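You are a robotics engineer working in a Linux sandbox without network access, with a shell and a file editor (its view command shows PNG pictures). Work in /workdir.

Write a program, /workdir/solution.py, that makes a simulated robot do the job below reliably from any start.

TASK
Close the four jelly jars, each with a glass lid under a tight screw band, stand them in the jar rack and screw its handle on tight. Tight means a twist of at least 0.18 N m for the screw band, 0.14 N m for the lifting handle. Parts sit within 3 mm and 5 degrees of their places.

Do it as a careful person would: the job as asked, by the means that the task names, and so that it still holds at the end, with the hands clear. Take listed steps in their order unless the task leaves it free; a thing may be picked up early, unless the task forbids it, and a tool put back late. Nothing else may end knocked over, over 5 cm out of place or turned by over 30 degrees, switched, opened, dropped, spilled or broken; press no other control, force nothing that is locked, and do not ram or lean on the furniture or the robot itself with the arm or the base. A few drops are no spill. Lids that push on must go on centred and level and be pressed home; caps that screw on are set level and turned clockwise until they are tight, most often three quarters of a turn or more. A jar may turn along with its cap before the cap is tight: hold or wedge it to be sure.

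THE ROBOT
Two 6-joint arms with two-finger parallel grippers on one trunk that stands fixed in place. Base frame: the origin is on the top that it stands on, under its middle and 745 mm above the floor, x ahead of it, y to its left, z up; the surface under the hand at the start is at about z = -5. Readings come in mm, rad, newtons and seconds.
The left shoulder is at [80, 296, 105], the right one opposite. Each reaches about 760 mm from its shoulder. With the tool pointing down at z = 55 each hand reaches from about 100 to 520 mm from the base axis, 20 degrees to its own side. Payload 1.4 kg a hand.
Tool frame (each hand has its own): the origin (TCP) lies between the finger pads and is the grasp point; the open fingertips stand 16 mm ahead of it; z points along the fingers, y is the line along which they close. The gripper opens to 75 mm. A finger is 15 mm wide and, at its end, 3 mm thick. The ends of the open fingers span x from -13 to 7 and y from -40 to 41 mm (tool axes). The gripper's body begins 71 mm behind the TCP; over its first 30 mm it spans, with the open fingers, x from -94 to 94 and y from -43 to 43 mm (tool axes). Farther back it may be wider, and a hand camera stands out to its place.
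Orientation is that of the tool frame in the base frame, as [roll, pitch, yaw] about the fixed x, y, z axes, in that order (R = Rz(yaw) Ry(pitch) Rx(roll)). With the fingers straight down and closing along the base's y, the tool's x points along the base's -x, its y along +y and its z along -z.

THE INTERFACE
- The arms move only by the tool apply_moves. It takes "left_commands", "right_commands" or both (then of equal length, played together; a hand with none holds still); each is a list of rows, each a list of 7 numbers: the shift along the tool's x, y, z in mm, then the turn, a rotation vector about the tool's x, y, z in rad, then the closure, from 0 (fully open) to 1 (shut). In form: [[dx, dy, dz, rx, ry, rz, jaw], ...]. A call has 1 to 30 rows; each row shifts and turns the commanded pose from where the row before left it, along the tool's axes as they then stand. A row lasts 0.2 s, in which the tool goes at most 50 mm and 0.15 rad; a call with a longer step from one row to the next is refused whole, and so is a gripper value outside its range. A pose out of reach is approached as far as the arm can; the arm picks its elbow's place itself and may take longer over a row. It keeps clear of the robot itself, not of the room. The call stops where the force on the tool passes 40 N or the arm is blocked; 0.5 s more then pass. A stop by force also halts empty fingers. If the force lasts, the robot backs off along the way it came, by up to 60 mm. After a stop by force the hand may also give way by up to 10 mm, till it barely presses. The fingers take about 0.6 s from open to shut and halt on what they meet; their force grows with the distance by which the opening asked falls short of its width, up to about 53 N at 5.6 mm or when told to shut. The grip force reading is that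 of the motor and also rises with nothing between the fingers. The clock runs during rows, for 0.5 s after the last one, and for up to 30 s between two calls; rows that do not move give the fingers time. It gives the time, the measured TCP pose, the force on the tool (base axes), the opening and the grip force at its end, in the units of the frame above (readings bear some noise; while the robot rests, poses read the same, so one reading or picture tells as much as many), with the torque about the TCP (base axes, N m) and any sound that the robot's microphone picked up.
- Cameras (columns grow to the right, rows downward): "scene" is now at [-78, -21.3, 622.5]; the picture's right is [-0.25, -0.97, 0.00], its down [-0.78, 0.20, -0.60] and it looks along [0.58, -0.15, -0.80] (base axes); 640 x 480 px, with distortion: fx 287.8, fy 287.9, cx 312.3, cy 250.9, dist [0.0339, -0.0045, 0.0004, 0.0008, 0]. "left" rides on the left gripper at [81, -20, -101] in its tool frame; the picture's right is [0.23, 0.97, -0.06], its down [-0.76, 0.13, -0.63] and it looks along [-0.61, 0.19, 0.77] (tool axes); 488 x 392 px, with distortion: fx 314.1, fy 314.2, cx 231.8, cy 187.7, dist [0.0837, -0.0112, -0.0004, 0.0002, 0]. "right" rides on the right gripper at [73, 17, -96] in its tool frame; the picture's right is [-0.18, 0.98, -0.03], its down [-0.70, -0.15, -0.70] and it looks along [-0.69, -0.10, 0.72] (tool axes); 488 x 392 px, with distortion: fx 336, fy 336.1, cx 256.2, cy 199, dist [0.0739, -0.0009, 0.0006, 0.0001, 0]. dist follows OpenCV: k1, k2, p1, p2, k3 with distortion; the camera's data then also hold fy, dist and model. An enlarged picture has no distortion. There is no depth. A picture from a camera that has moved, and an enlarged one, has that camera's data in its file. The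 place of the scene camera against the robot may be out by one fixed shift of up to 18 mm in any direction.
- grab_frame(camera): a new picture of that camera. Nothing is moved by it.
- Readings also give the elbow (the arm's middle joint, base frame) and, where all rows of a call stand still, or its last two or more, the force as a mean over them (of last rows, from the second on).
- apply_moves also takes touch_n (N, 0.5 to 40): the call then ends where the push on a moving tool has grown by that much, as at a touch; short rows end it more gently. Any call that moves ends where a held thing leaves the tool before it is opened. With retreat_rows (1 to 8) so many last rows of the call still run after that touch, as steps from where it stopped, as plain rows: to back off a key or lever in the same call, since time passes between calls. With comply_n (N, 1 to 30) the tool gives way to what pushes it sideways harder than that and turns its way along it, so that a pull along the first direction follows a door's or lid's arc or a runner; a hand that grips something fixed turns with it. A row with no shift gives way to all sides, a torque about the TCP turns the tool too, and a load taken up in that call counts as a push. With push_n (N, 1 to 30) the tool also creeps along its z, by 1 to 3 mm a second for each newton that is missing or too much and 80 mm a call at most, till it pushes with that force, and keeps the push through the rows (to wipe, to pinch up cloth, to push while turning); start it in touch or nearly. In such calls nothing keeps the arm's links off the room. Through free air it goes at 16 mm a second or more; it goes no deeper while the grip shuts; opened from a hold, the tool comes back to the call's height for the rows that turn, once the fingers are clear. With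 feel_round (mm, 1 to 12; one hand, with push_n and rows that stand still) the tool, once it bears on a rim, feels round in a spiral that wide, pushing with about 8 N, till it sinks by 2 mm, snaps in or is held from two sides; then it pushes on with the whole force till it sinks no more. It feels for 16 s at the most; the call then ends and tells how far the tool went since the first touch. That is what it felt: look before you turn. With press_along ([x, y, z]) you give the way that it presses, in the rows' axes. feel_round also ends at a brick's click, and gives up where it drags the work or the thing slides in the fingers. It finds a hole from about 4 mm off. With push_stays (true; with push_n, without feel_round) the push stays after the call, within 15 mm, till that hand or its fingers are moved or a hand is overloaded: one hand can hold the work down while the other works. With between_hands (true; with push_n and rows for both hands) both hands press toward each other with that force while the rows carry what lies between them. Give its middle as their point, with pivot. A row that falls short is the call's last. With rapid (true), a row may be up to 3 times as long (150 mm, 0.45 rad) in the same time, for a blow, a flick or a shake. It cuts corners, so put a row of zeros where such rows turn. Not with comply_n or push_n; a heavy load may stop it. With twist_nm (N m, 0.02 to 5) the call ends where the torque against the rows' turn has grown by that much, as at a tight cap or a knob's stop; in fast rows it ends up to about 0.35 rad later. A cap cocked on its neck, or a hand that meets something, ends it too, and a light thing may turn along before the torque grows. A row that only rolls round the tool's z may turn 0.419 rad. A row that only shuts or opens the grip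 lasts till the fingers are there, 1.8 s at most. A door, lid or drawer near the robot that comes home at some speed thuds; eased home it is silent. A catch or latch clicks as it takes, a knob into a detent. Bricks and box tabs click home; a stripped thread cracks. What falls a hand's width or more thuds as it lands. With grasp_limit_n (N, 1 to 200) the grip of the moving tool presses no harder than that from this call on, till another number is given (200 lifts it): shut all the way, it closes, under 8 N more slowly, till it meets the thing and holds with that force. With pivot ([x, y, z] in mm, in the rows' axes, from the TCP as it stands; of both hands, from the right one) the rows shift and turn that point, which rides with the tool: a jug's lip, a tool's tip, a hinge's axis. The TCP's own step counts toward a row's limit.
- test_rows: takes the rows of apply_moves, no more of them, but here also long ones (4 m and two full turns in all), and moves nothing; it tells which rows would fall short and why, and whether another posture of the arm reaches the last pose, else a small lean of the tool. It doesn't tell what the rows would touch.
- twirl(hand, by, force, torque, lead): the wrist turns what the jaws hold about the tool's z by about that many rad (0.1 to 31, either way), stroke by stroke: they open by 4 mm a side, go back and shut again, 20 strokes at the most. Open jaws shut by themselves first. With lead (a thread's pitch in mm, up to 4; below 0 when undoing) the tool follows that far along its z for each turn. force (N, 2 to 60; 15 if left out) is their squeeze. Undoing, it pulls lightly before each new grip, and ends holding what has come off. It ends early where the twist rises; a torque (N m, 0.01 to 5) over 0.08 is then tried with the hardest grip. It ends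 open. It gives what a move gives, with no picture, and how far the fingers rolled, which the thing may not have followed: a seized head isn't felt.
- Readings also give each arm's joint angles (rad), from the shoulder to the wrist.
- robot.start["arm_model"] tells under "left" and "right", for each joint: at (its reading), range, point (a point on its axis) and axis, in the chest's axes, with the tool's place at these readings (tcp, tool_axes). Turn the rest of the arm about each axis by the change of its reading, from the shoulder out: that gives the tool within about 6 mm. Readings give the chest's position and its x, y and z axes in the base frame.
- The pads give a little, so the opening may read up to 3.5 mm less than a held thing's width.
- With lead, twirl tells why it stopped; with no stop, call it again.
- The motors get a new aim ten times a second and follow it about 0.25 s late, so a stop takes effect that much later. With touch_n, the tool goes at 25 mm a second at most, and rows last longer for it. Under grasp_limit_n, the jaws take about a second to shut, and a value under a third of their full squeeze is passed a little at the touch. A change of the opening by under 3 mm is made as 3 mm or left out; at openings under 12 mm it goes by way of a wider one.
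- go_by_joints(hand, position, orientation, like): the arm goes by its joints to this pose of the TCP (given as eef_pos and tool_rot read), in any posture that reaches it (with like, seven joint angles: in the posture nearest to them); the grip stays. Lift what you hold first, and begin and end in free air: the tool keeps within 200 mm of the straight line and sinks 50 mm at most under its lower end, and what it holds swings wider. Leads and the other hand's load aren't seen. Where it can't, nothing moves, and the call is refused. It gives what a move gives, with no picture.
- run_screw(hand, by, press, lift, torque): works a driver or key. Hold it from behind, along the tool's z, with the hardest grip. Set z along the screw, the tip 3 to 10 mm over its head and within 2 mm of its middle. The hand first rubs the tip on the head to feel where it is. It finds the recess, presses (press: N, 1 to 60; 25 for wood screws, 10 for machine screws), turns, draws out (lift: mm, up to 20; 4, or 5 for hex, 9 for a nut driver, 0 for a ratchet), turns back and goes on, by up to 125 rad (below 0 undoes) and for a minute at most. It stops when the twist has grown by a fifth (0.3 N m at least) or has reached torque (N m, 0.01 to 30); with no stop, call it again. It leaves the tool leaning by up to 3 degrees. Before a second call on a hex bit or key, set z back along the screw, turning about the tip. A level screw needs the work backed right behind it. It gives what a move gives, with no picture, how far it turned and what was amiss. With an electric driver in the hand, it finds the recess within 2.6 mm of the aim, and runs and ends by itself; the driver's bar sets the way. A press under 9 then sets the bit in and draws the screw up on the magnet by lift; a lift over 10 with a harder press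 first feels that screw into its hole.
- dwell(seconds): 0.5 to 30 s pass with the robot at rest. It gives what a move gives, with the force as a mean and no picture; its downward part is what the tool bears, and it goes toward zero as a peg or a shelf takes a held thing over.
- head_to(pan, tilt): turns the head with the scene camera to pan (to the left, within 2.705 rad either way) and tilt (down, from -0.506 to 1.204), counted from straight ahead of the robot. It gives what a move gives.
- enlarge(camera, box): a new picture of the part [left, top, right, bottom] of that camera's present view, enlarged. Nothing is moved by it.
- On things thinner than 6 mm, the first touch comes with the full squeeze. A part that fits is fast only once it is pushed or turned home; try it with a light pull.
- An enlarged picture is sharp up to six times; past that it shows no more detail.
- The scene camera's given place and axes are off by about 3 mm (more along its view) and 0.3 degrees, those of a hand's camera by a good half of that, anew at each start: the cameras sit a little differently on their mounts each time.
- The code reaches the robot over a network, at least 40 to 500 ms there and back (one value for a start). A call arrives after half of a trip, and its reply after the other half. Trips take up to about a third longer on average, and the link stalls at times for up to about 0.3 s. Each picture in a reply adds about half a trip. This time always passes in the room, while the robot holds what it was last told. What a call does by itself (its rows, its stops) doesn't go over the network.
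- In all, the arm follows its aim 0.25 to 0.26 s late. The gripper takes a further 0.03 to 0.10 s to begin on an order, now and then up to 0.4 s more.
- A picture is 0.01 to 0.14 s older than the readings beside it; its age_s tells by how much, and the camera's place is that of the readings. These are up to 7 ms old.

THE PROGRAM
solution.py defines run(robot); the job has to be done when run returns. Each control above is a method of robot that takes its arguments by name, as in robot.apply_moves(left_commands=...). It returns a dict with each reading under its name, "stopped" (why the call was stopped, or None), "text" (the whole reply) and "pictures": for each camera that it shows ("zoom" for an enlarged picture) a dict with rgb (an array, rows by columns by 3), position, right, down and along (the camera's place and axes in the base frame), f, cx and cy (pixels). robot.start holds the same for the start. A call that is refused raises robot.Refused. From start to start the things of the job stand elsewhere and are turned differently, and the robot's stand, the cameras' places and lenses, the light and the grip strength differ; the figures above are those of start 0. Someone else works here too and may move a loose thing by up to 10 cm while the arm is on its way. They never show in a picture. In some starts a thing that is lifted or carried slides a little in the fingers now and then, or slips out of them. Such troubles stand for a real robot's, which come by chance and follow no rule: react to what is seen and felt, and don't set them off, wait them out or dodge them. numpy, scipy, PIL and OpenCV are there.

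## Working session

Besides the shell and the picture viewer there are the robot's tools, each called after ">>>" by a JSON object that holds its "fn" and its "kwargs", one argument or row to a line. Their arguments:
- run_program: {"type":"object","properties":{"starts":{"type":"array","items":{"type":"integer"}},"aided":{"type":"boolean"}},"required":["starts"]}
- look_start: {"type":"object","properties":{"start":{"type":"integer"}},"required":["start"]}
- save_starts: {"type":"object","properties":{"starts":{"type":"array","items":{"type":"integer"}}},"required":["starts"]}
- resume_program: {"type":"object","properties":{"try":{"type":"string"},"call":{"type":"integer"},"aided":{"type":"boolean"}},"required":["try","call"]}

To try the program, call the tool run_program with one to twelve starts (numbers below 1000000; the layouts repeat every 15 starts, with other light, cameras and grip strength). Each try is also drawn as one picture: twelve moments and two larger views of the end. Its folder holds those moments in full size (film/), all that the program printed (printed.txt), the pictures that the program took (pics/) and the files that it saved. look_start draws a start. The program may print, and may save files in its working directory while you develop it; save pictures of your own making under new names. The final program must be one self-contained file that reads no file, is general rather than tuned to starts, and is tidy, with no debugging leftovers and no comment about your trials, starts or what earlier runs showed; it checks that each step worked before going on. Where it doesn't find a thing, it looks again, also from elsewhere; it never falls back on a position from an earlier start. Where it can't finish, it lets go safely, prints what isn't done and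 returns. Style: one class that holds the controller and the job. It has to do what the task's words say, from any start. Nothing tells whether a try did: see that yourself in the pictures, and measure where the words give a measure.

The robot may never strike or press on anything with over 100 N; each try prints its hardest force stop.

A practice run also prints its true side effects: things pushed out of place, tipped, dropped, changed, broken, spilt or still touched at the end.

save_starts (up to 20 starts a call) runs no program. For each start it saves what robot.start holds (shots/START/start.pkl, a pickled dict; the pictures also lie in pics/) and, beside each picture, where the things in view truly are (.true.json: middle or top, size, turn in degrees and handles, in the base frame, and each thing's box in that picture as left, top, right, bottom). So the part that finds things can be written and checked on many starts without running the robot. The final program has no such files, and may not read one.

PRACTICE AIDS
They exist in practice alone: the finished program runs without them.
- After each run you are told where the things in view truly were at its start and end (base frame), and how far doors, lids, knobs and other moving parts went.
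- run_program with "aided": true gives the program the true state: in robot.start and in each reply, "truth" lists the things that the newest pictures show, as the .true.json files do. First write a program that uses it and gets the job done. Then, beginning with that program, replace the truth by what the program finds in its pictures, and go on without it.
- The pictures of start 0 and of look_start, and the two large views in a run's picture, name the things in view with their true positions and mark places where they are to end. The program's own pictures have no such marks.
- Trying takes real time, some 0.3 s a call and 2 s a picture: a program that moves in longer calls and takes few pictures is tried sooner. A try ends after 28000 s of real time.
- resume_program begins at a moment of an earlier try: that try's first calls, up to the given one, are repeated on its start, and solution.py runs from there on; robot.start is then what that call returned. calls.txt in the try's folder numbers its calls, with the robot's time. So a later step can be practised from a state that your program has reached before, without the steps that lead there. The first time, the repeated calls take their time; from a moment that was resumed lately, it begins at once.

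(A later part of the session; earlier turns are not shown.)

```bash
cd /workdir && cat dev/40_find.py dev/45_fit.py
```

```text
    # ---------------------------------------------------------------- finding things

    @staticmethod
    def middle(thing):
        return origin(thing.pose @ shift(z=thing.height / 2))

    @staticmethod
    def upright(thing):
        return thing.pose[Z, Z] > 0.9

    @staticmethod
    def rest(thing, pose):
        """The way of resting on the table that is most like a pose."""
        return min(RESTS[thing.kind], key=lambda rest: abs(rest[Z, Z] - pose[Z, Z]))

    @staticmethod
    def on_rack(thing):
        return thing.stage >= (THREADED if thing.kind == "handle" else RACKED)

    def known(self, kind=None):
        """The things, of one kind or all, that are neither lost nor in a hand."""
        return [thing for thing in self.things if kind in (None, thing.kind) and not thing.lost
                and not any(thing is arm.load for arm in self.arms)]

    def missing(self):
        return [thing for thing in self.things if thing.lost]

    def blank(self, view, mask, points, margin=0.0):
        """Strike the outline of a convex body out of a mask."""
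        depths = moved(inv(view.pose), points)[:, Z]
        if (depths > 10).sum() > 2:
            pixels = np.clip(self.project(view, points[depths > 10]), -9000, 9000)
            outline = cv2.convexHull(pixels.round().astype(np.int32))
            cv2.fillConvexPoly(mask, outline, 0)
            cv2.polylines(mask, [outline], True, 0, 1 + int(2 * margin * view.focal[0] / max(depths.mean(), 80)))

    def hand_outline(self, view, arm, tool):
        """A mask that is 0 where a hand at that pose is in the way."""
        mask = np.ones(view.rgb.shape[:2], np.float32)
        for side in (-1, 1):
            finger = [(x, side * (arm.width / 2 + y), z) for xs, ys, z in FINGER_SECTIONS for x in xs for y in ys]
            self.blank(view, mask, moved(tool, finger))
        self.blank(view, mask, moved(tool, list(itertools.product((-95, 10), (-62, 62), (-100, -58)))))
        return mask

    def unhidden(self, view):
        """A mask that is 0 where the robot is in the way."""
        mask = np.minimum(*(self.hand_outline(view, arm, self.tool(arm)) for arm in self.arms))
        for x, y, radius, top in self.fixtures():
            self.blank(view, mask, rims((radius, 0), (radius, top)) + (x, y, 0))
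        for arm in self.arms:
            centres, radii, _ = self.spheres(arm, self.joints(arm), load=(None, None))
            self.blank(view, mask, np.vstack([self.base(arm) + (15, 0, 0) + 42 * BALL, centres[-1] + 46 * BALL]))
            for centre, radius in zip(centres, radii):
                if radius >= 20 and norm(centre - origin(view.pose)) > 170:
                    self.blank(view, mask, centre + 1.15 * radius * BALL)
        return mask

    def colours(self, view):
        """Masks of the table and of grey, pale, gold and red things, judged against the table's green."""
        logs = self.log_colours(view)
        name = view.arm.name if view.arm else "scene"
        if name not in self.table_colours:
            greenness = logs[..., 1] - np.maximum(logs[..., 0], logs @ np.float32([0.5, 0, 0.5]))
            self.table_colours[name] = np.median(logs[greenness > np.percentile(greenness, 80)], axis=0)
        logs = logs - self.table_colours[name]
        red, blue, light = logs[..., 0] - logs[..., 1], logs[..., 2] - logs[..., 1], logs.mean(2)
        glare = (view.rgb[..., 1] > 248) & (light < 0.25)
        tinted = (0.6 * red + 0.4 * blue > 0.085) & ~glare
        masks = {"table": ~tinted & (np.abs(red - blue) < 0.3) & (light > (-1.2 if view.arm else -0.55)),
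                 "grey": tinted & (red < 0.48) & (blue > -0.08),
                 "red": red > np.clip(0.5 - 0.4 * blue, 0.5, 0.72)}
        masks["gold"] = (blue < -0.2) & (red - blue > 0.42) & ~masks["red"]
        masks["pale"] = masks["grey"] & (light > -0.5)
        return {key: mask.astype(np.float32) for key, mask in masks.items()}

    def seen_share(self, view, mask, visible, pixels):
        """For each set of pixels, the share of its visible ones that lie on the mask, and the share visible."""
        inside = ((pixels >= 0) & (pixels <= view.size - 1)).all(-1)
        columns, rows = np.moveaxis(np.clip(pixels.round(), 0, view.size - 1).astype(int), -1, 0)
        weights = visible[rows, columns] * inside
        return (mask[rows, columns] * weights).sum(-1) / np.maximum(weights.sum(-1), 1), weights.mean(-1)

    def table_map(self, views, colour):
        """For each cell of the table, the share of views that show that colour there; NaN if none shows the cell."""
        shares, counts = np.sum([self.seen_share(view, self.colours(view)[colour], view.visible,
                                                 self.project(view, CELLS[:, :, None])) for view in views], 0)
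        return np.where(counts > 0, shares / np.maximum(counts, 1), np.nan)

    @staticmethod
    def disc(radius):
        ticks = np.arange(-int(radius / CELL), int(radius / CELL) + 1) * CELL
        return (np.hypot(*np.meshgrid(ticks, ticks)) <= radius).astype(np.uint8)

    def gaze_at_rack(self, guess):
        self.turn_head(np.arctan2(guess[Y, 3], guess[X, 3] + 80) / 2)
        return self.see_rack(self.look(None, origin(guess), 150), guess)

    def find_rack(self, views, heading=0.0):
        """World pose of the rack's plate as the head's camera sees it, or None."""
        grey, table = (np.nan_to_num(self.table_map(views, colour), nan=0.4) for colour in ("grey", "table"))
        inner, outer = self.disc(100).astype(float), self.disc(140) - np.pad(self.disc(120), int(20 / CELL)) * 1.0
        score = cv2.filter2D(grey, -1, inner / inner.sum()) * cv2.filter2D(table, -1, outer / outer.sum())
        for _ in range(3):
            place = CELLS[np.unravel_index(np.argmax(score), score.shape)] + (0, 0, PLATE_TOP)
            seen = self.gaze_at_rack(shift_to(place) @ turn(Z, heading))
            if seen is not None:
                return seen
            score[apart(CELLS, place) < 100] = 0
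        return None

    def follow_rack(self):
        """See whether the rack has been moved, and if so note its new place and that of all that is on it."""
        seen = self.gaze_at_rack(self.rack)
        if seen is None:
            seen = self.find_rack([self.turn_head(pan) for pan in HEAD_PANS], rotation_vector(self.rack)[Z])
        if seen is None:
            return False
        change, rim = levelled(seen, PLATE_TOP) @ inv(self.rack), moved(self.rack, circle(PLATE_RADIUS))
        if apart(moved(change, rim), rim).max() < 5:
            return False
        self.rack = change @ self.rack
        for thing in filter(self.on_rack, self.things):
            thing.pose, thing.lost = change @ thing.pose, False
        return True

    def map_table(self, views):
        """Note where the table is seen, and fence off whatever is large and not the table."""
        table = self.table_map(views, "table")
        foreign = (table < 0.22) & (apart(CELLS, origin(self.rack)) > 135)
        large = cv2.morphologyEx(foreign.astype(np.uint8), cv2.MORPH_OPEN, self.disc(65))
        large = cv2.morphologyEx(cv2.dilate(large, self.disc(60)) & foreign, cv2.MORPH_OPEN, self.disc(40))
        large = cv2.dilate(large, self.disc(20)) & foreign
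        reach = np.minimum(*(apart(CELLS, self.base(arm)) for arm in self.arms))
        self.searchable = (cv2.erode(large, self.disc(CELL)) == 0) & (CELLS[..., X] > -60) & (reach < 720)
        closed = cv2.morphologyEx((table >= 0.4).astype(np.uint8), cv2.MORPH_CLOSE, self.disc(70))
        self.on_table = cv2.erode(closed & ~large, self.disc(60)) > 0
        large[(CELLS[..., X] < 150) | (reach < 260)] = 0
        edge = large > cv2.erode(large, self.disc(CELL))
        edge[::8, ::8] |= large[::8, ::8] > 0
        posts = CELLS[edge & (reach < 820)]
        posts = posts[np.unique(posts[:, :2] // 40, axis=0, return_index=True)[1], :2]
        self.clutter = np.column_stack([posts, np.tile((30, CLUTTER_HEIGHT), (len(posts), 1))])

    def likely_poses(self, view, masks, visible, thing):
        """A few poses, the best first, at which a patch of the thing's colour and outline stands out."""
        colour, least = HUES[thing.kind] if thing.stage < BANDED else ("gold", 0.1)
        image = 0.3 * masks[colour] + 0.7 * (1 - masks["table"])
        bodies = [body[::9] for body, _ in self.edges(thing)]
        solid, depths = (bodies[:1], [0.9, 0.75]) if thing.kind == "band" else (bodies, [0.85, 0.3, 0.65])
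        cores = [body.mean(0) + np.resize(depths, (len(body), 1)) * (body - body.mean(0)) for body in solid]
        outward = circle(1, count=16)[:, :2]
        places = CELLS[self.searchable & (apart(CELLS, origin(self.rack)) > PLATE_RADIUS)]
        probes = self.project(view, places[:, None] + (0, 0, thing.height / 2) + BALL * thing.radius * 0.7)
        coloured, seen = self.seen_share(view, masks[colour], visible, probes)
        thirds = [(x * CELL / 3, y * CELL / 3, 0) for x in (-1, 0, 1) for y in (-1, 0, 1)]
        places = (places[coloured * seen > min(least / 2, 0.2)][:400, None] + thirds).reshape(-1, 3)
        found = []
        may_lie = thing.pose is not None and thing.stage not in (LIDDED, BANDED)
        for rest in RESTS[thing.kind][:None if may_lie else 1] * (len(places) > 0):
            poses = shift_to(places)[:, None] @ turn(Z, round_angles(1 if abs(rest[Z, Z]) > 0.9 else 20)) @ rest
            poses = poses.reshape(-1, 4, 4)
            pixels = self.project(view, moved(poses, np.vstack(cores)))
            within, seen = self.seen_share(view, image, visible, pixels)
            coloured, _ = self.seen_share(view, masks[colour], visible, pixels[:, :len(cores[0])])
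            good = (within > 0.55) & (seen > 0.6) & (coloured > least)
            poses, within, seen = poses[good], within[good], seen[good]
            pixels = self.project(view, moved(poses, np.vstack(bodies)))
            margins = 7 * view.focal[0] / moved(inv(view.pose), origin(poses))[:, Z]
            pixels = np.take_along_axis(pixels, np.argmax(pixels @ outward.T, axis=1)[..., None], axis=1)
            around, seen_around = self.seen_share(view, image, visible, pixels + margins[:, None, None] * outward)
            scores = within - around - 0.3 * (2 - seen - seen_around)
            for _ in range(3):
                if scores.max(initial=0) > 0.5:
                    found.append((scores.max(), poses[np.argmax(scores)]))
                    scores[apart(origin(poses), origin(found[-1][1])) < thing.radius] = 0
        return [pose for _, pose in sorted(found, key=lambda item: -item[0])[:4]]

    def identify(self, view, masks, visible, thing):
        """Look for a lost thing in a view.  Loose parts that a jar turns out to have shed count as lost."""
        if self.on_rack(thing) and not view.arm:
            thing.lost = self.measure(None, thing, thing.pose)[1] < GOOD_FIT
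        loose = thing.kind == "jar" and thing.stage < TIGHT
        stages = [OPEN] if thing.kind == "handle" else range(thing.stage, -1, -1) if loose else [thing.stage]
        for stage in stages if thing.lost else []:
            trial = SimpleNamespace(**vars(thing))
            self.set_stage(trial, stage)
            for guess in self.likely_poses(view, masks, visible, trial):
                pose, score = self.measure(view.arm, trial, guess)
                if score > GOOD_FIT:
                    self.things += [self.new_thing(kind) for kind in COVERS[stage:thing.stage] if loose]
                    self.clutter = self.clutter[apart(self.clutter, origin(pose)) > 75]
                    self.set_stage(thing, stage)
                    thing.pose, thing.lost = pose, False
                    return

    def take_stock(self, view):
        """Note which things a fresh view shows to be gone, and find in it those that are lost.
        Returns whether all that it shows is still where it was."""
        masks, visible = self.colours(view), view.visible.copy()

        def gone(points):
            bare, seen = self.seen_share(view, masks["table"], view.visible, self.project(view, points))
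            steep = view.pose[Z, 3] > 0.45 * apart(points.mean(0), origin(view.pose))
            return bool(steep and seen > 0.6 and bare > 0.5)

        before = [(thing, origin(thing.pose)) for thing in self.known() if not self.on_rack(thing)]
        for thing, _ in before:
            thing.lost = gone(moved(thing.pose, self.thing_spheres(thing)[:, :3] * (1.15, 1.15, 1)))
        self.blank(view, visible, moved(self.rack, rims((PLATE_RADIUS, 0), (PLATE_RADIUS, 12))), 3)
        for thing in self.known():
            self.blank(view, visible, moved(thing.pose, self.hull(thing)), 3)
        absent = set()
        for thing in self.missing():
            if (thing.kind, thing.stage) not in absent:
                self.identify(view, masks, visible, thing)
            if thing.lost:
                absent.add((thing.kind, thing.stage))
            else:
                self.blank(view, visible, moved(thing.pose, self.hull(thing)), 3)
        rack_stays = not any(map(gone, moved(self.rack, circle(PLATE_RADIUS - 20)).reshape(6, -1, 3)))
        return rack_stays and not any(thing.lost or apart(origin(thing.pose), place) > 20 for thing, place in before)

    def search(self):
        """Look for the lost things: with the head, then with the hands wherever the head sees no bare table."""
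        views = []
        for pan in HEAD_PANS:
            if not self.missing():
                return
            for arm in self.arms:
                self.park(arm)
            views.append(self.turn_head(pan))
            self.take_stock(views[-1])
        reaches = np.array([apart(CELLS, self.base(arm)) for arm in self.arms])
        table = self.table_map(views, "table")
        doubt = self.searchable * (CELLS[..., X] > 0) * ~(table > 0.3) * np.where(self.on_table, 1.0, 0.3)
        for _ in range(20):
            for x, y, radius, _ in self.obstacles():
                doubt[apart(CELLS, (x, y)) < radius + CELL] = 0
            room = cv2.filter2D(doubt, -1, self.disc(35) / self.disc(35).sum())
            if not self.missing() or room.max() < 0.1:
                break
            cell = np.unravel_index(np.argmax(room), room.shape)
            doubt[apart(CELLS, CELLS[cell]) < 50] = 0
            arm = self.arms[np.argmin(reaches[:, cell[0], cell[1]])]
            joints, merit = self.viewpoints(arm, CELLS[cell], (250, 480), 25)
            if len(joints):
                self.park(self.other(arm))
                self.travel(arm, joints[np.argmax(merit)])
                view = self.look(arm)
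                self.take_stock(view)
                bare = (self.table_map([view], "table") > 0.3).astype(np.uint8)
                doubt[cv2.erode(bare, self.disc(CELL)) > 0] = 0
        if self.missing():
            raise RuntimeError(f"a {self.missing()[0].kind} is nowhere to be seen")

    def survey(self):
        """Fold the arms out of the way, find the rack and the loose things, and map the table."""
        early_views = [self.turn_head(pan) for pan in HEAD_PANS[1:]]
        for arm in self.arms:
            start = self.joints(arm)
            raised = np.append(start[0], PARKED[1:])
            self.follow(arm, [np.linspace(start, raised, 41), np.linspace(raised, PARKED, 41)], 0.88)
        for aside in (0, 0.25, -0.25):
            views = [self.turn_head(pan + aside) for pan in HEAD_PANS]
            seen = self.find_rack(views)
            if seen is not None:
                break
        else:
            raise RuntimeError("the rack is nowhere to be seen")
        self.scene_lift = PLATE_TOP - seen[Z, 3]
        self.rack = levelled(seen, PLATE_TOP)
        for view in views + early_views:
            view.pose = shift(z=self.scene_lift) @ view.given
        self.map_table(views + early_views)
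        for pan in HEAD_PANS:
            if self.missing():
                self.take_stock(self.turn_head(pan))

    # ---------------------------------------------------------------- measuring things

    @staticmethod
    def edges(thing):
        """A thing's model; that of a jar includes what is on it."""
        if thing.kind != "jar" or thing.stage == OPEN:
            return EDGES[thing.kind]
        top = "lid" if thing.stage == LIDDED else "band"
        parts = [(body + (0, 0, thing.height - SIZES[top][1]), mix) for body, mix in EDGES[top]]
        return [(np.vstack([EDGES["jar"][0][0], parts[0][0]]), None), *parts]

    def hull(self, thing):
        return np.vstack([body for body, _ in self.edges(thing)])

    def outlines(self, view, visible, edges, pose):
        """Visible points on a model's outlines: in its own frame, their outward normals, and their colour mixes."""
        points, normals, mixes = [], [], []
        for body, mix in edges:
            pixels = self.project(view, moved(pose, body))
            corners = cv2.convexHull(pixels.astype(np.float32), returnPoints=False)[:, 0]
            corners = np.append(corners, corners[0])
            sides = np.diff(pixels[corners], axis=0)
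            run = np.concatenate([[0], np.cumsum(norm(sides, axis=1))])
            stations = np.linspace(0, run[-1], 72, endpoint=False)
            points.append(np.transpose([np.interp(stations, run, column) for column in body[corners].T]))
            normals.append(sides[np.searchsorted(run, stations, "right") - 1, ::-1] * (1, -1))
            mixes.append(np.tile(mix or (0, 0, 0), (len(stations), 1)))
        points, normals, mixes = np.vstack(points), np.vstack(normals), np.vstack(mixes)
        shown = self.seen_share(view, visible, visible, self.project(view, moved(pose, points))[:, None])[1] > 0
        return points[shown], normals[shown] / norm(normals[shown], axis=1, keepdims=True), mixes[shown]

    def edge_strength(self, image, pixels, across, mixes):
        """How much the colour changes at pixels (points x trials x 2), over the step across of each point."""
        change = self.sample(image, pixels - across[:, None]) - self.sample(image, pixels + across[:, None])
        light = change.mean(-1, keepdims=True)
        plain = norm(change - 0.65 * light, axis=-1)
        return np.where(mixes.any(1)[:, None], np.maximum((change * mixes[:, None]).sum(-1), 0) / 2, plain)

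    def fit(self, view, edges, guess, spreads, reach, visible):
        """Fit a model's edges to a view.  The guess may be off by reach across the view; spreads are its likely
        errors along and about its own axes.  Returns the pose and the share of the edges that were found."""
        per_mm = view.focal[0] / max(moved(inv(view.pose) @ guess, edges[0][0])[:, Z].mean(), 30)
        points, normals, mixes = self.outlines(view, visible, edges, guess)
        if len(points) < 25:
            return guess, 0.0
        trials = np.mgrid[-reach:reach + 1, -reach:reach + 1].reshape(2, -1).T
        pixels = self.project(view, moved(guess, points))
        strength = self.edge_strength(self.log_colours(view, 0.5 * per_mm), pixels[:, None] + trials * per_mm,
                                      normals * 0.7 * per_mm, mixes)
        targets = pixels + trials[np.argmax((strength / (strength + 0.08)).mean(0))] * per_mm
        image, values, sharp = self.log_colours(view, max(0.1 * per_mm, 0.7)), np.zeros(6), slice(None)

        def pose_at(values):
            return guess @ small_move(values * spreads * np.repeat([1, DEG], 3))

        def misses(values):
            return ((self.project(view, moved(pose_at(values), points)) - targets) * normals).sum(1)[sharp] / per_mm

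        for window in (2.5, 1.8, 1.2, 0.8, 0.6, 0.6):
            values = least_squares(lambda v: np.append(np.tanh(misses(v) / (0.6 * window)) * 1.5 * window + 0.1 * misses(v), v), values).x
            points, normals, mixes = self.outlines(view, visible, edges, pose_at(values))
            if len(points) < 25:
                return guess, 0.0
            offsets, rows = np.linspace(-2, 2, 41) * window, np.arange(len(points))
            pixels = self.project(view, moved(pose_at(values), points))
            strength = self.edge_strength(image, pixels[:, None] + normals[:, None] * offsets[:, None] * per_mm,
                                          normals * max(0.2 * per_mm, 1), mixes)
            peaks = (strength[:, 1:-1] >= strength[:, :-2]) & (strength[:, 1:-1] >= strength[:, 2:])
            best = 1 + np.argmax(peaks * (np.sqrt(strength) * np.exp(-0.5 * (offsets / window) ** 2))[:, 1:-1], axis=1)
            sharp = (strength[rows, best] > 0.035) & peaks[rows, best - 1]
            found = offsets[best] + 0.1 * window * self.peak_offset(*(strength[rows, best + k] for k in (-1, 0, 1)))
            targets = pixels + normals * found[:, None] * per_mm
        return pose_at(values), np.mean(sharp & (np.abs(found) < max(0.45, 1 / per_mm)))

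    def clear_sight(self, view, point, target=None):
        """A mask that is 0 where the robot, its load or a thing hides the surroundings of a point."""
        visible = view.visible.copy()
        placed = [(thing, thing.pose) for thing in self.known()
                  if apart(self.middle(thing), origin(view.pose)) < apart(point, origin(view.pose))]
        placed += [(arm.load, self.tool(arm) @ arm.load_pose) for arm in self.arms if arm.load]
        for thing, pose in placed:
            if thing is not target and pose[Z, 3] + thing.height > point[Z]:
                for body, _ in self.edges(thing):
                    self.blank(view, visible, moved(pose, body), 1.5)
        return visible

    def measure(self, arm, thing, guess, reach=12):
        """Pose of a thing that rests near the guess, from an enlarged picture, and how well its model fits."""
        middle = origin(guess @ shift(z=thing.height / 2))
        view = self.look(arm, middle, np.hypot(thing.radius, thing.height / 2) + reach)
        stand = levelled(guess @ shift_to(self.edges(thing)[0][0].mean(0)), middle[Z])
        edges = [(moved(inv(stand) @ guess, body), mix) for body, mix in self.edges(thing)]
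        visible = self.clear_sight(view, middle, thing)
        has_heading = thing.kind == "handle" or abs(guess[Z, Z]) < 0.9
        fits = [self.fit(view, edges, stand @ turn(Z, spin * DEG), (8, 8, 3, 0.4, 0.4, 10 * has_heading), reach, visible)
                for spin in ((0, -14, 14, 173, 187)[:3 if guess[Z, Z] > 0.9 else 5] if has_heading else (0,))]
        pose, score = max(fits, key=lambda fit: fit[1])
        if not (thing.kind == "handle" and self.on_rack(thing)):
            rest = self.rest(thing, guess) @ inv(guess) @ stand
            ray = origin(pose) - origin(view.pose)
            pose = shift_to(0.7 * (rest[Z, 3] + PLATE_TOP * self.on_rack(thing) - pose[Z, 3]) * ray / ray[Z]) @ pose
        pose = pose @ inv(stand) @ guess
        if thing.kind == "jar":
            mouth = self.project(view, moved(pose, rims((4, 78), (9, 78))))
            jelly, seen = self.seen_share(view, self.colours(view)["red"], visible, mouth)
            if seen > 0.5 and thing.stage > OPEN and pose[Z, Z] > 0.9 and jelly > 0.7:
                score = 0.0
        return pose, score
```

```bash
cd /workdir && cat dev/50_carry.py
```

```text
    # ---------------------------------------------------------------- picking and placing

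    @staticmethod
    def grips(thing, tilts=0.0, by_band=False):
        """Poses of the tool in a thing's frame, tilted about the line of the pads."""
        by_band = by_band or thing.kind == "jar" and thing.stage >= THREADED
        height, ahead = (thing.height - 11, 2) if by_band else GRIPS[thing.kind]
        return shift(z=height) @ turn(Y, -tilts) @ DOWN @ shift(z=-ahead)

    def backed(self, thing, poses):
        """World poses of the tool from which open fingers no longer reach a thing that they held."""
        if thing.kind == "jar":
            return poses @ shift(z=-np.where(poses[..., Z, 3] < JAR_SHOULDER, thing.height - 16, 36))
        return poses @ shift(z=-18 if self.on_rack(thing) else -36)

    def vantage(self, arm, pose, points, **scene):
        """A pose near the given one, and turned the same, from which a hand's camera sees these points best."""
        view = self.place_camera(self.lenses[arm.name], arm)
        tool = view.pose @ inv(arm.mount)
        visible = self.hand_outline(view, arm, tool)
        if arm.load:
            self.blank(view, visible, moved(tool @ arm.load_pose, self.hull(arm.load)))
        visible = cv2.erode(visible, np.ones((25, 25)), borderType=cv2.BORDER_CONSTANT, borderValue=0)
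        offsets = np.mgrid[-100:101:20, -100:101:20, 0:61:20].reshape(3, -1).T
        poses = shift_to(offsets) @ pose
        _, seen = self.seen_share(view, visible, visible, self.project(view, moved(tool @ inv(poses), points)))
        costs = self.strain(arm, poses[:, None], 25 * (1 - seen) + norm(offsets, axis=1) / 20, grazing=False, **scene)
        return poses[np.argmin(costs)] if np.isfinite(costs.min()) else pose

    def locate(self, arm, thing, near):
        """Go to a pose near the given one, measure from there where a thing rests, and check its surroundings."""
        self.travel(arm, self.vantage(arm, near, moved(thing.pose, self.hull(thing)[::7])))
        pose, score = self.measure(arm, thing, thing.pose)
        thing.lost = score < GOOD_FIT - 0.05
        thing.pose = pose = thing.pose if thing.lost else pose
        if not self.take_stock(self.look(arm)) or thing.lost or thing.pose is not pose:
            raise RuntimeError(f"a {thing.kind} or something near it isn't where it was")

    @staticmethod
    def holds(arm, thing):
        """Whether the opening of the fingers is that of a square hold on the thing."""
        return np.abs(np.subtract(WIDTHS[thing.kind], arm.width)).min() < 3

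    def grasp(self, arm, thing, force=200):
        self.set_fingers(arm, 0, force)
        if not self.holds(arm, thing):
            self.set_fingers(arm, FULL_OPENING)
            raise RuntimeError(f"the {arm.name} hand missed a {thing.kind}")

    def take_hold(self, arm, thing, grip):
        self.focus = thing
        self.park(self.other(arm))
        self.locate(arm, thing, self.backed(thing, thing.pose @ grip))
        self.travel(arm, self.backed(thing, thing.pose @ grip), margin=10)
        self.settle(arm, thing.pose @ grip, 0.8)
        self.grasp(arm, thing, SQUEEZE)

    def lift(self, arm, thing):
        """Raise a thing that the fingers have shut on."""
        held = inv(self.tool(arm)) @ thing.pose
        arm.load, arm.load_pose = thing, shift(y=-(held @ shift(z=norm(origin(held))))[Y, 3]) @ held
        self.straight(arm, shift(z=LIFT) @ self.tool(arm), 0.25)

    def see_load(self, arm):
        """Measure where the load is against the tool; returns how well its model fits."""
        thing, pose = arm.load, self.tool(arm) @ arm.load_pose
        view = self.look(arm, origin(pose @ shift(z=thing.height / 2)), np.hypot(thing.radius, thing.height / 2) + 8)
        tool = view.pose @ inv(arm.mount)
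        edges = [(moved(arm.load_pose, body), mix) for body, mix in self.edges(thing)]
        kept, slid = (self.fit(view, edges, tool, spreads, 8, view.visible)
                      for spreads in ((3, 1, 0.5, 0.3, 0.2, 0.3), (4, 1, 4, 0.7, 5, 0.7)))
        found, score = slid if slid[1] > kept[1] + 0.04 else kept
        if score > FAIR_FIT:
            arm.load_pose = inv(tool) @ found @ arm.load_pose
        return score

    def check_load(self, arm):
        if self.see_load(arm) <= FAIR_FIT:
            raise RuntimeError(f"a {arm.load.kind} has slipped in the {arm.name} hand")

    def press(self, arm, depth, **options):
        """Lower the load till it bears on something, by at least that depth if it can; returns its pose."""
        down = [float(value) for value in -self.tool(arm)[Z, :3]]
        self.send(arm, np.zeros((min(5 + int(depth / 1.3), 30), 6)), push_n=5, press_along=down, **options)
        self.accept_pose(arm)
        return self.tool(arm) @ arm.load_pose

    def seat(self, arm, goal):
        """Lower the load to a pose inside a rim; while it lands on the rim, try again close by."""
        _, rim, slack = SEATS[arm.load.kind]
        above, heights = shift(z=rim + 6) @ goal, []
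        self.travel(arm, above @ inv(arm.load_pose), margin=10)
        for offset in SEARCH:
            self.settle(arm, shift_to(offset) @ above @ inv(arm.load_pose))
            heights.append(self.press(arm, rim + 6)[Z, 3])
            level = self.see_load(arm) > GOOD_FIT and (self.tool(arm) @ arm.load_pose)[Z, Z] > np.cos(8 * DEG)
            if level and heights[-1] < max(goal[Z, 3] + slack, np.median(heights) - 0.55 * rim):
                return
            self.straight(arm, shift(z=above[Z, 3] - heights[-1]) @ self.tool(arm), 0.25)
            if not level:
                break
        raise RuntimeError(f"a {arm.load.kind} doesn't go down into its place")

    def let_go(self, arm, thing):
        if arm.load:
            pose = self.tool(arm) @ arm.load_pose
            thing.pose = levelled(pose, pose[Z, 3]) if pose[Z, Z] > 0.9 else pose
        arm.load = None
        self.set_fingers(arm, FULL_OPENING)
        self.straight(arm, self.backed(thing, self.tool(arm)))

    def pick_costs(self, arm, thing, poses, grips):
        """How awkward it is to pick a thing at each of these poses with each of these grips."""
        picks = poses[..., None, :, :] @ grips
        stages = np.stack([picks, self.backed(thing, picks), shift(z=LIFT) @ picks], -3)
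        return self.strain(arm, stages, ignore=[thing], width=FULL_OPENING)

    def put_costs(self, arm, thing, goals, grips, costs, rim=0.0, onto=None):
        """How awkward it is to put a thing at each of these poses with each of these grips."""
        puts = goals[:, None] @ grips
        stages = np.stack([puts, self.backed(thing, puts), shift(z=rim + LIFT) @ puts], -3)
        return self.strain(arm, stages, costs, ignore=[thing, onto], width=FULL_OPENING)

    def plan_carry(self, things, tilts, goals, costs=0.0, **place):
        """The easiest way for either arm to take one of these things to one of the goals, or None."""
        plans = []
        for arm, thing in itertools.product(self.arms, things):
            spins = HEADINGS[::12 if not self.upright(thing) else 6 if thing.kind == "handle" else 1]
            grips = self.grips(thing, tilts)
            picks = self.pick_costs(arm, thing, thing.pose @ spins, grips)
            hides_nut = (thing.kind == "handle") * np.abs(spins[:, X, Y, None])
            picks += 6 * hides_nut + self.random.uniform(0, 3 * thing.failures, picks.shape)
            extra = picks.min(0) + (tilts / (18 * DEG)) ** 2 * self.upright(thing) + np.reshape(costs, (-1, 1))
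            puts = self.put_costs(arm, thing, goals, grips, extra + thing.failures, **place)
            goal, grip = np.unravel_index(np.argmin(puts), puts.shape)
            if np.isfinite(puts[goal, grip]):
                spin = spins[np.argmin(picks[:, grip])]
                plans.append(SimpleNamespace(cost=puts[goal, grip], arm=arm, thing=thing, grip=spin @ grips[grip],
                                             goal=goals[goal] @ inv(spin)))
        return min(plans, key=lambda plan: plan.cost, default=None)

    def pick(self, plan):
        self.take_hold(plan.arm, plan.thing, plan.grip)
        self.lift(plan.arm, plan.thing)

    def free_spots(self, thing, arm):
        """Upright poses on bare table in every heading, with costs that favour room and an arm's easy reach."""
        places = CELLS[::3, ::3][self.on_table[::3, ::3]]
        cylinders = self.obstacles([thing])
        gaps = apart(places[:, None], cylinders) - cylinders[:, 2] - thing.radius
        reach, way = apart(places, self.base(arm)), apart(places, origin(thing.pose))
        costs = (((np.maximum(100 - gaps, 0) / 30) ** 2).max(1) + np.maximum(170 - places[:, X], 0) / 10
                 + (np.maximum(np.abs(reach - 265) - 65, 0) / 15) ** 2 + way / 150)
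        free = np.flatnonzero(gaps.min(1) > 25)
        best = free[np.union1d(np.argsort(costs[free])[:50], np.argsort((costs + way / 25)[free])[:20])]
        return (shift_to(places[best])[:, None] @ HEADINGS[::2]).reshape(-1, 4, 4), np.repeat(costs[best], 12)

    def set_down(self, arm, goal):
        self.travel(arm, shift(z=LIFT) @ goal @ inv(arm.load_pose))
        self.see_load(arm)
        self.straight(arm, shift(z=8) @ goal @ inv(arm.load_pose))
        if self.press(arm, 12)[Z, 3] > goal[Z, 3] + 10:
            raise RuntimeError(f"something is in the way under a {arm.load.kind}")
        self.let_go(arm, arm.load)

    def put_aside(self, arm, receiver):
        """Set the load down as it was picked up, if possible within an arm's easy reach."""
        thing = arm.load
        goals, costs = self.free_spots(thing, receiver)
        goals = goals @ self.rest(thing, thing.pose)
        costs = self.put_costs(arm, thing, goals, inv(arm.load_pose)[None], costs[:, None])
        if np.isinf(costs.min()):
            raise RuntimeError(f"there is no room for a {thing.kind}")
        self.set_down(arm, goals[np.argmin(costs)])

    def plan_clearing(self, thing):
        """A way to move one of a thing's neighbours away from it, or None."""
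        place = self.middle(thing)
        for other in sorted(self.known(), key=lambda other: apart(self.middle(other), place))[1:4]:
            if self.upright(other) and not self.on_rack(other) and apart(self.middle(other), place) < 170:
                spots, costs = self.free_spots(other, self.nearest_arm(other.pose))
                costs += np.maximum(220 - apart(origin(spots), place), 0) / 4
                if plan := self.plan_carry([other], CARRY_TILTS, spots, costs):
                    return plan
        return None

    def relocate(self, things, tilts, goals, costs):
        """Move one of these things to one of the goals, or else make room for that."""
        plan = self.plan_carry(things, tilts, goals, costs) or self.plan_clearing(things[0])
        if not plan:
            raise RuntimeError(f"no hand gets at a {things[0].kind}")
        self.pick(plan)
        self.set_down(plan.arm, plan.goal)
        plan.thing.moves += 1

    def bring(self, things, receiver):
        """Move one of these like things into an arm's easy reach."""
        nearest = min(things, key=lambda thing: apart(origin(thing.pose), self.base(receiver)))
        self.relocate(things, CARRY_TILTS, *self.free_spots(nearest, receiver))

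    def stand_up(self, thing, receiver):
        """Stand up a thing that lies on its side, or else lay it where that can be done next."""
        lying = min(RESTS[thing.kind], key=lambda rest: rest[Z, Z])
        spots, costs = self.free_spots(thing, receiver)
        tips = np.array([0, -7, 7, -14, 14]) * DEG
        stands = shift(z=12 * np.abs(np.sin(tips))) @ turn(Y, tips)
        raising = self.grips(thing, np.array([-60, -54, 64, 68]) * DEG)
        later = self.pick_costs(receiver, thing, spots[:, None] @ lying @ HEADINGS[::12], raising).min((1, 2))
        later = np.minimum(later, 25) + 8 * (1 + thing.moves)
        goals = np.concatenate([(spots[:, None] @ stands).reshape(-1, 4, 4), spots @ lying])
        costs = np.concatenate([(costs[:, None] + (tips / (8 * DEG)) ** 2).ravel(), costs + later])
        tilts = np.array([-129, -114, -99, -84, -69, -63, -59, -55, -51, 55, 60, 64, 68, 84, 99, 114, 129, 144]) * DEG
        self.relocate([thing], tilts, goals, costs)
```

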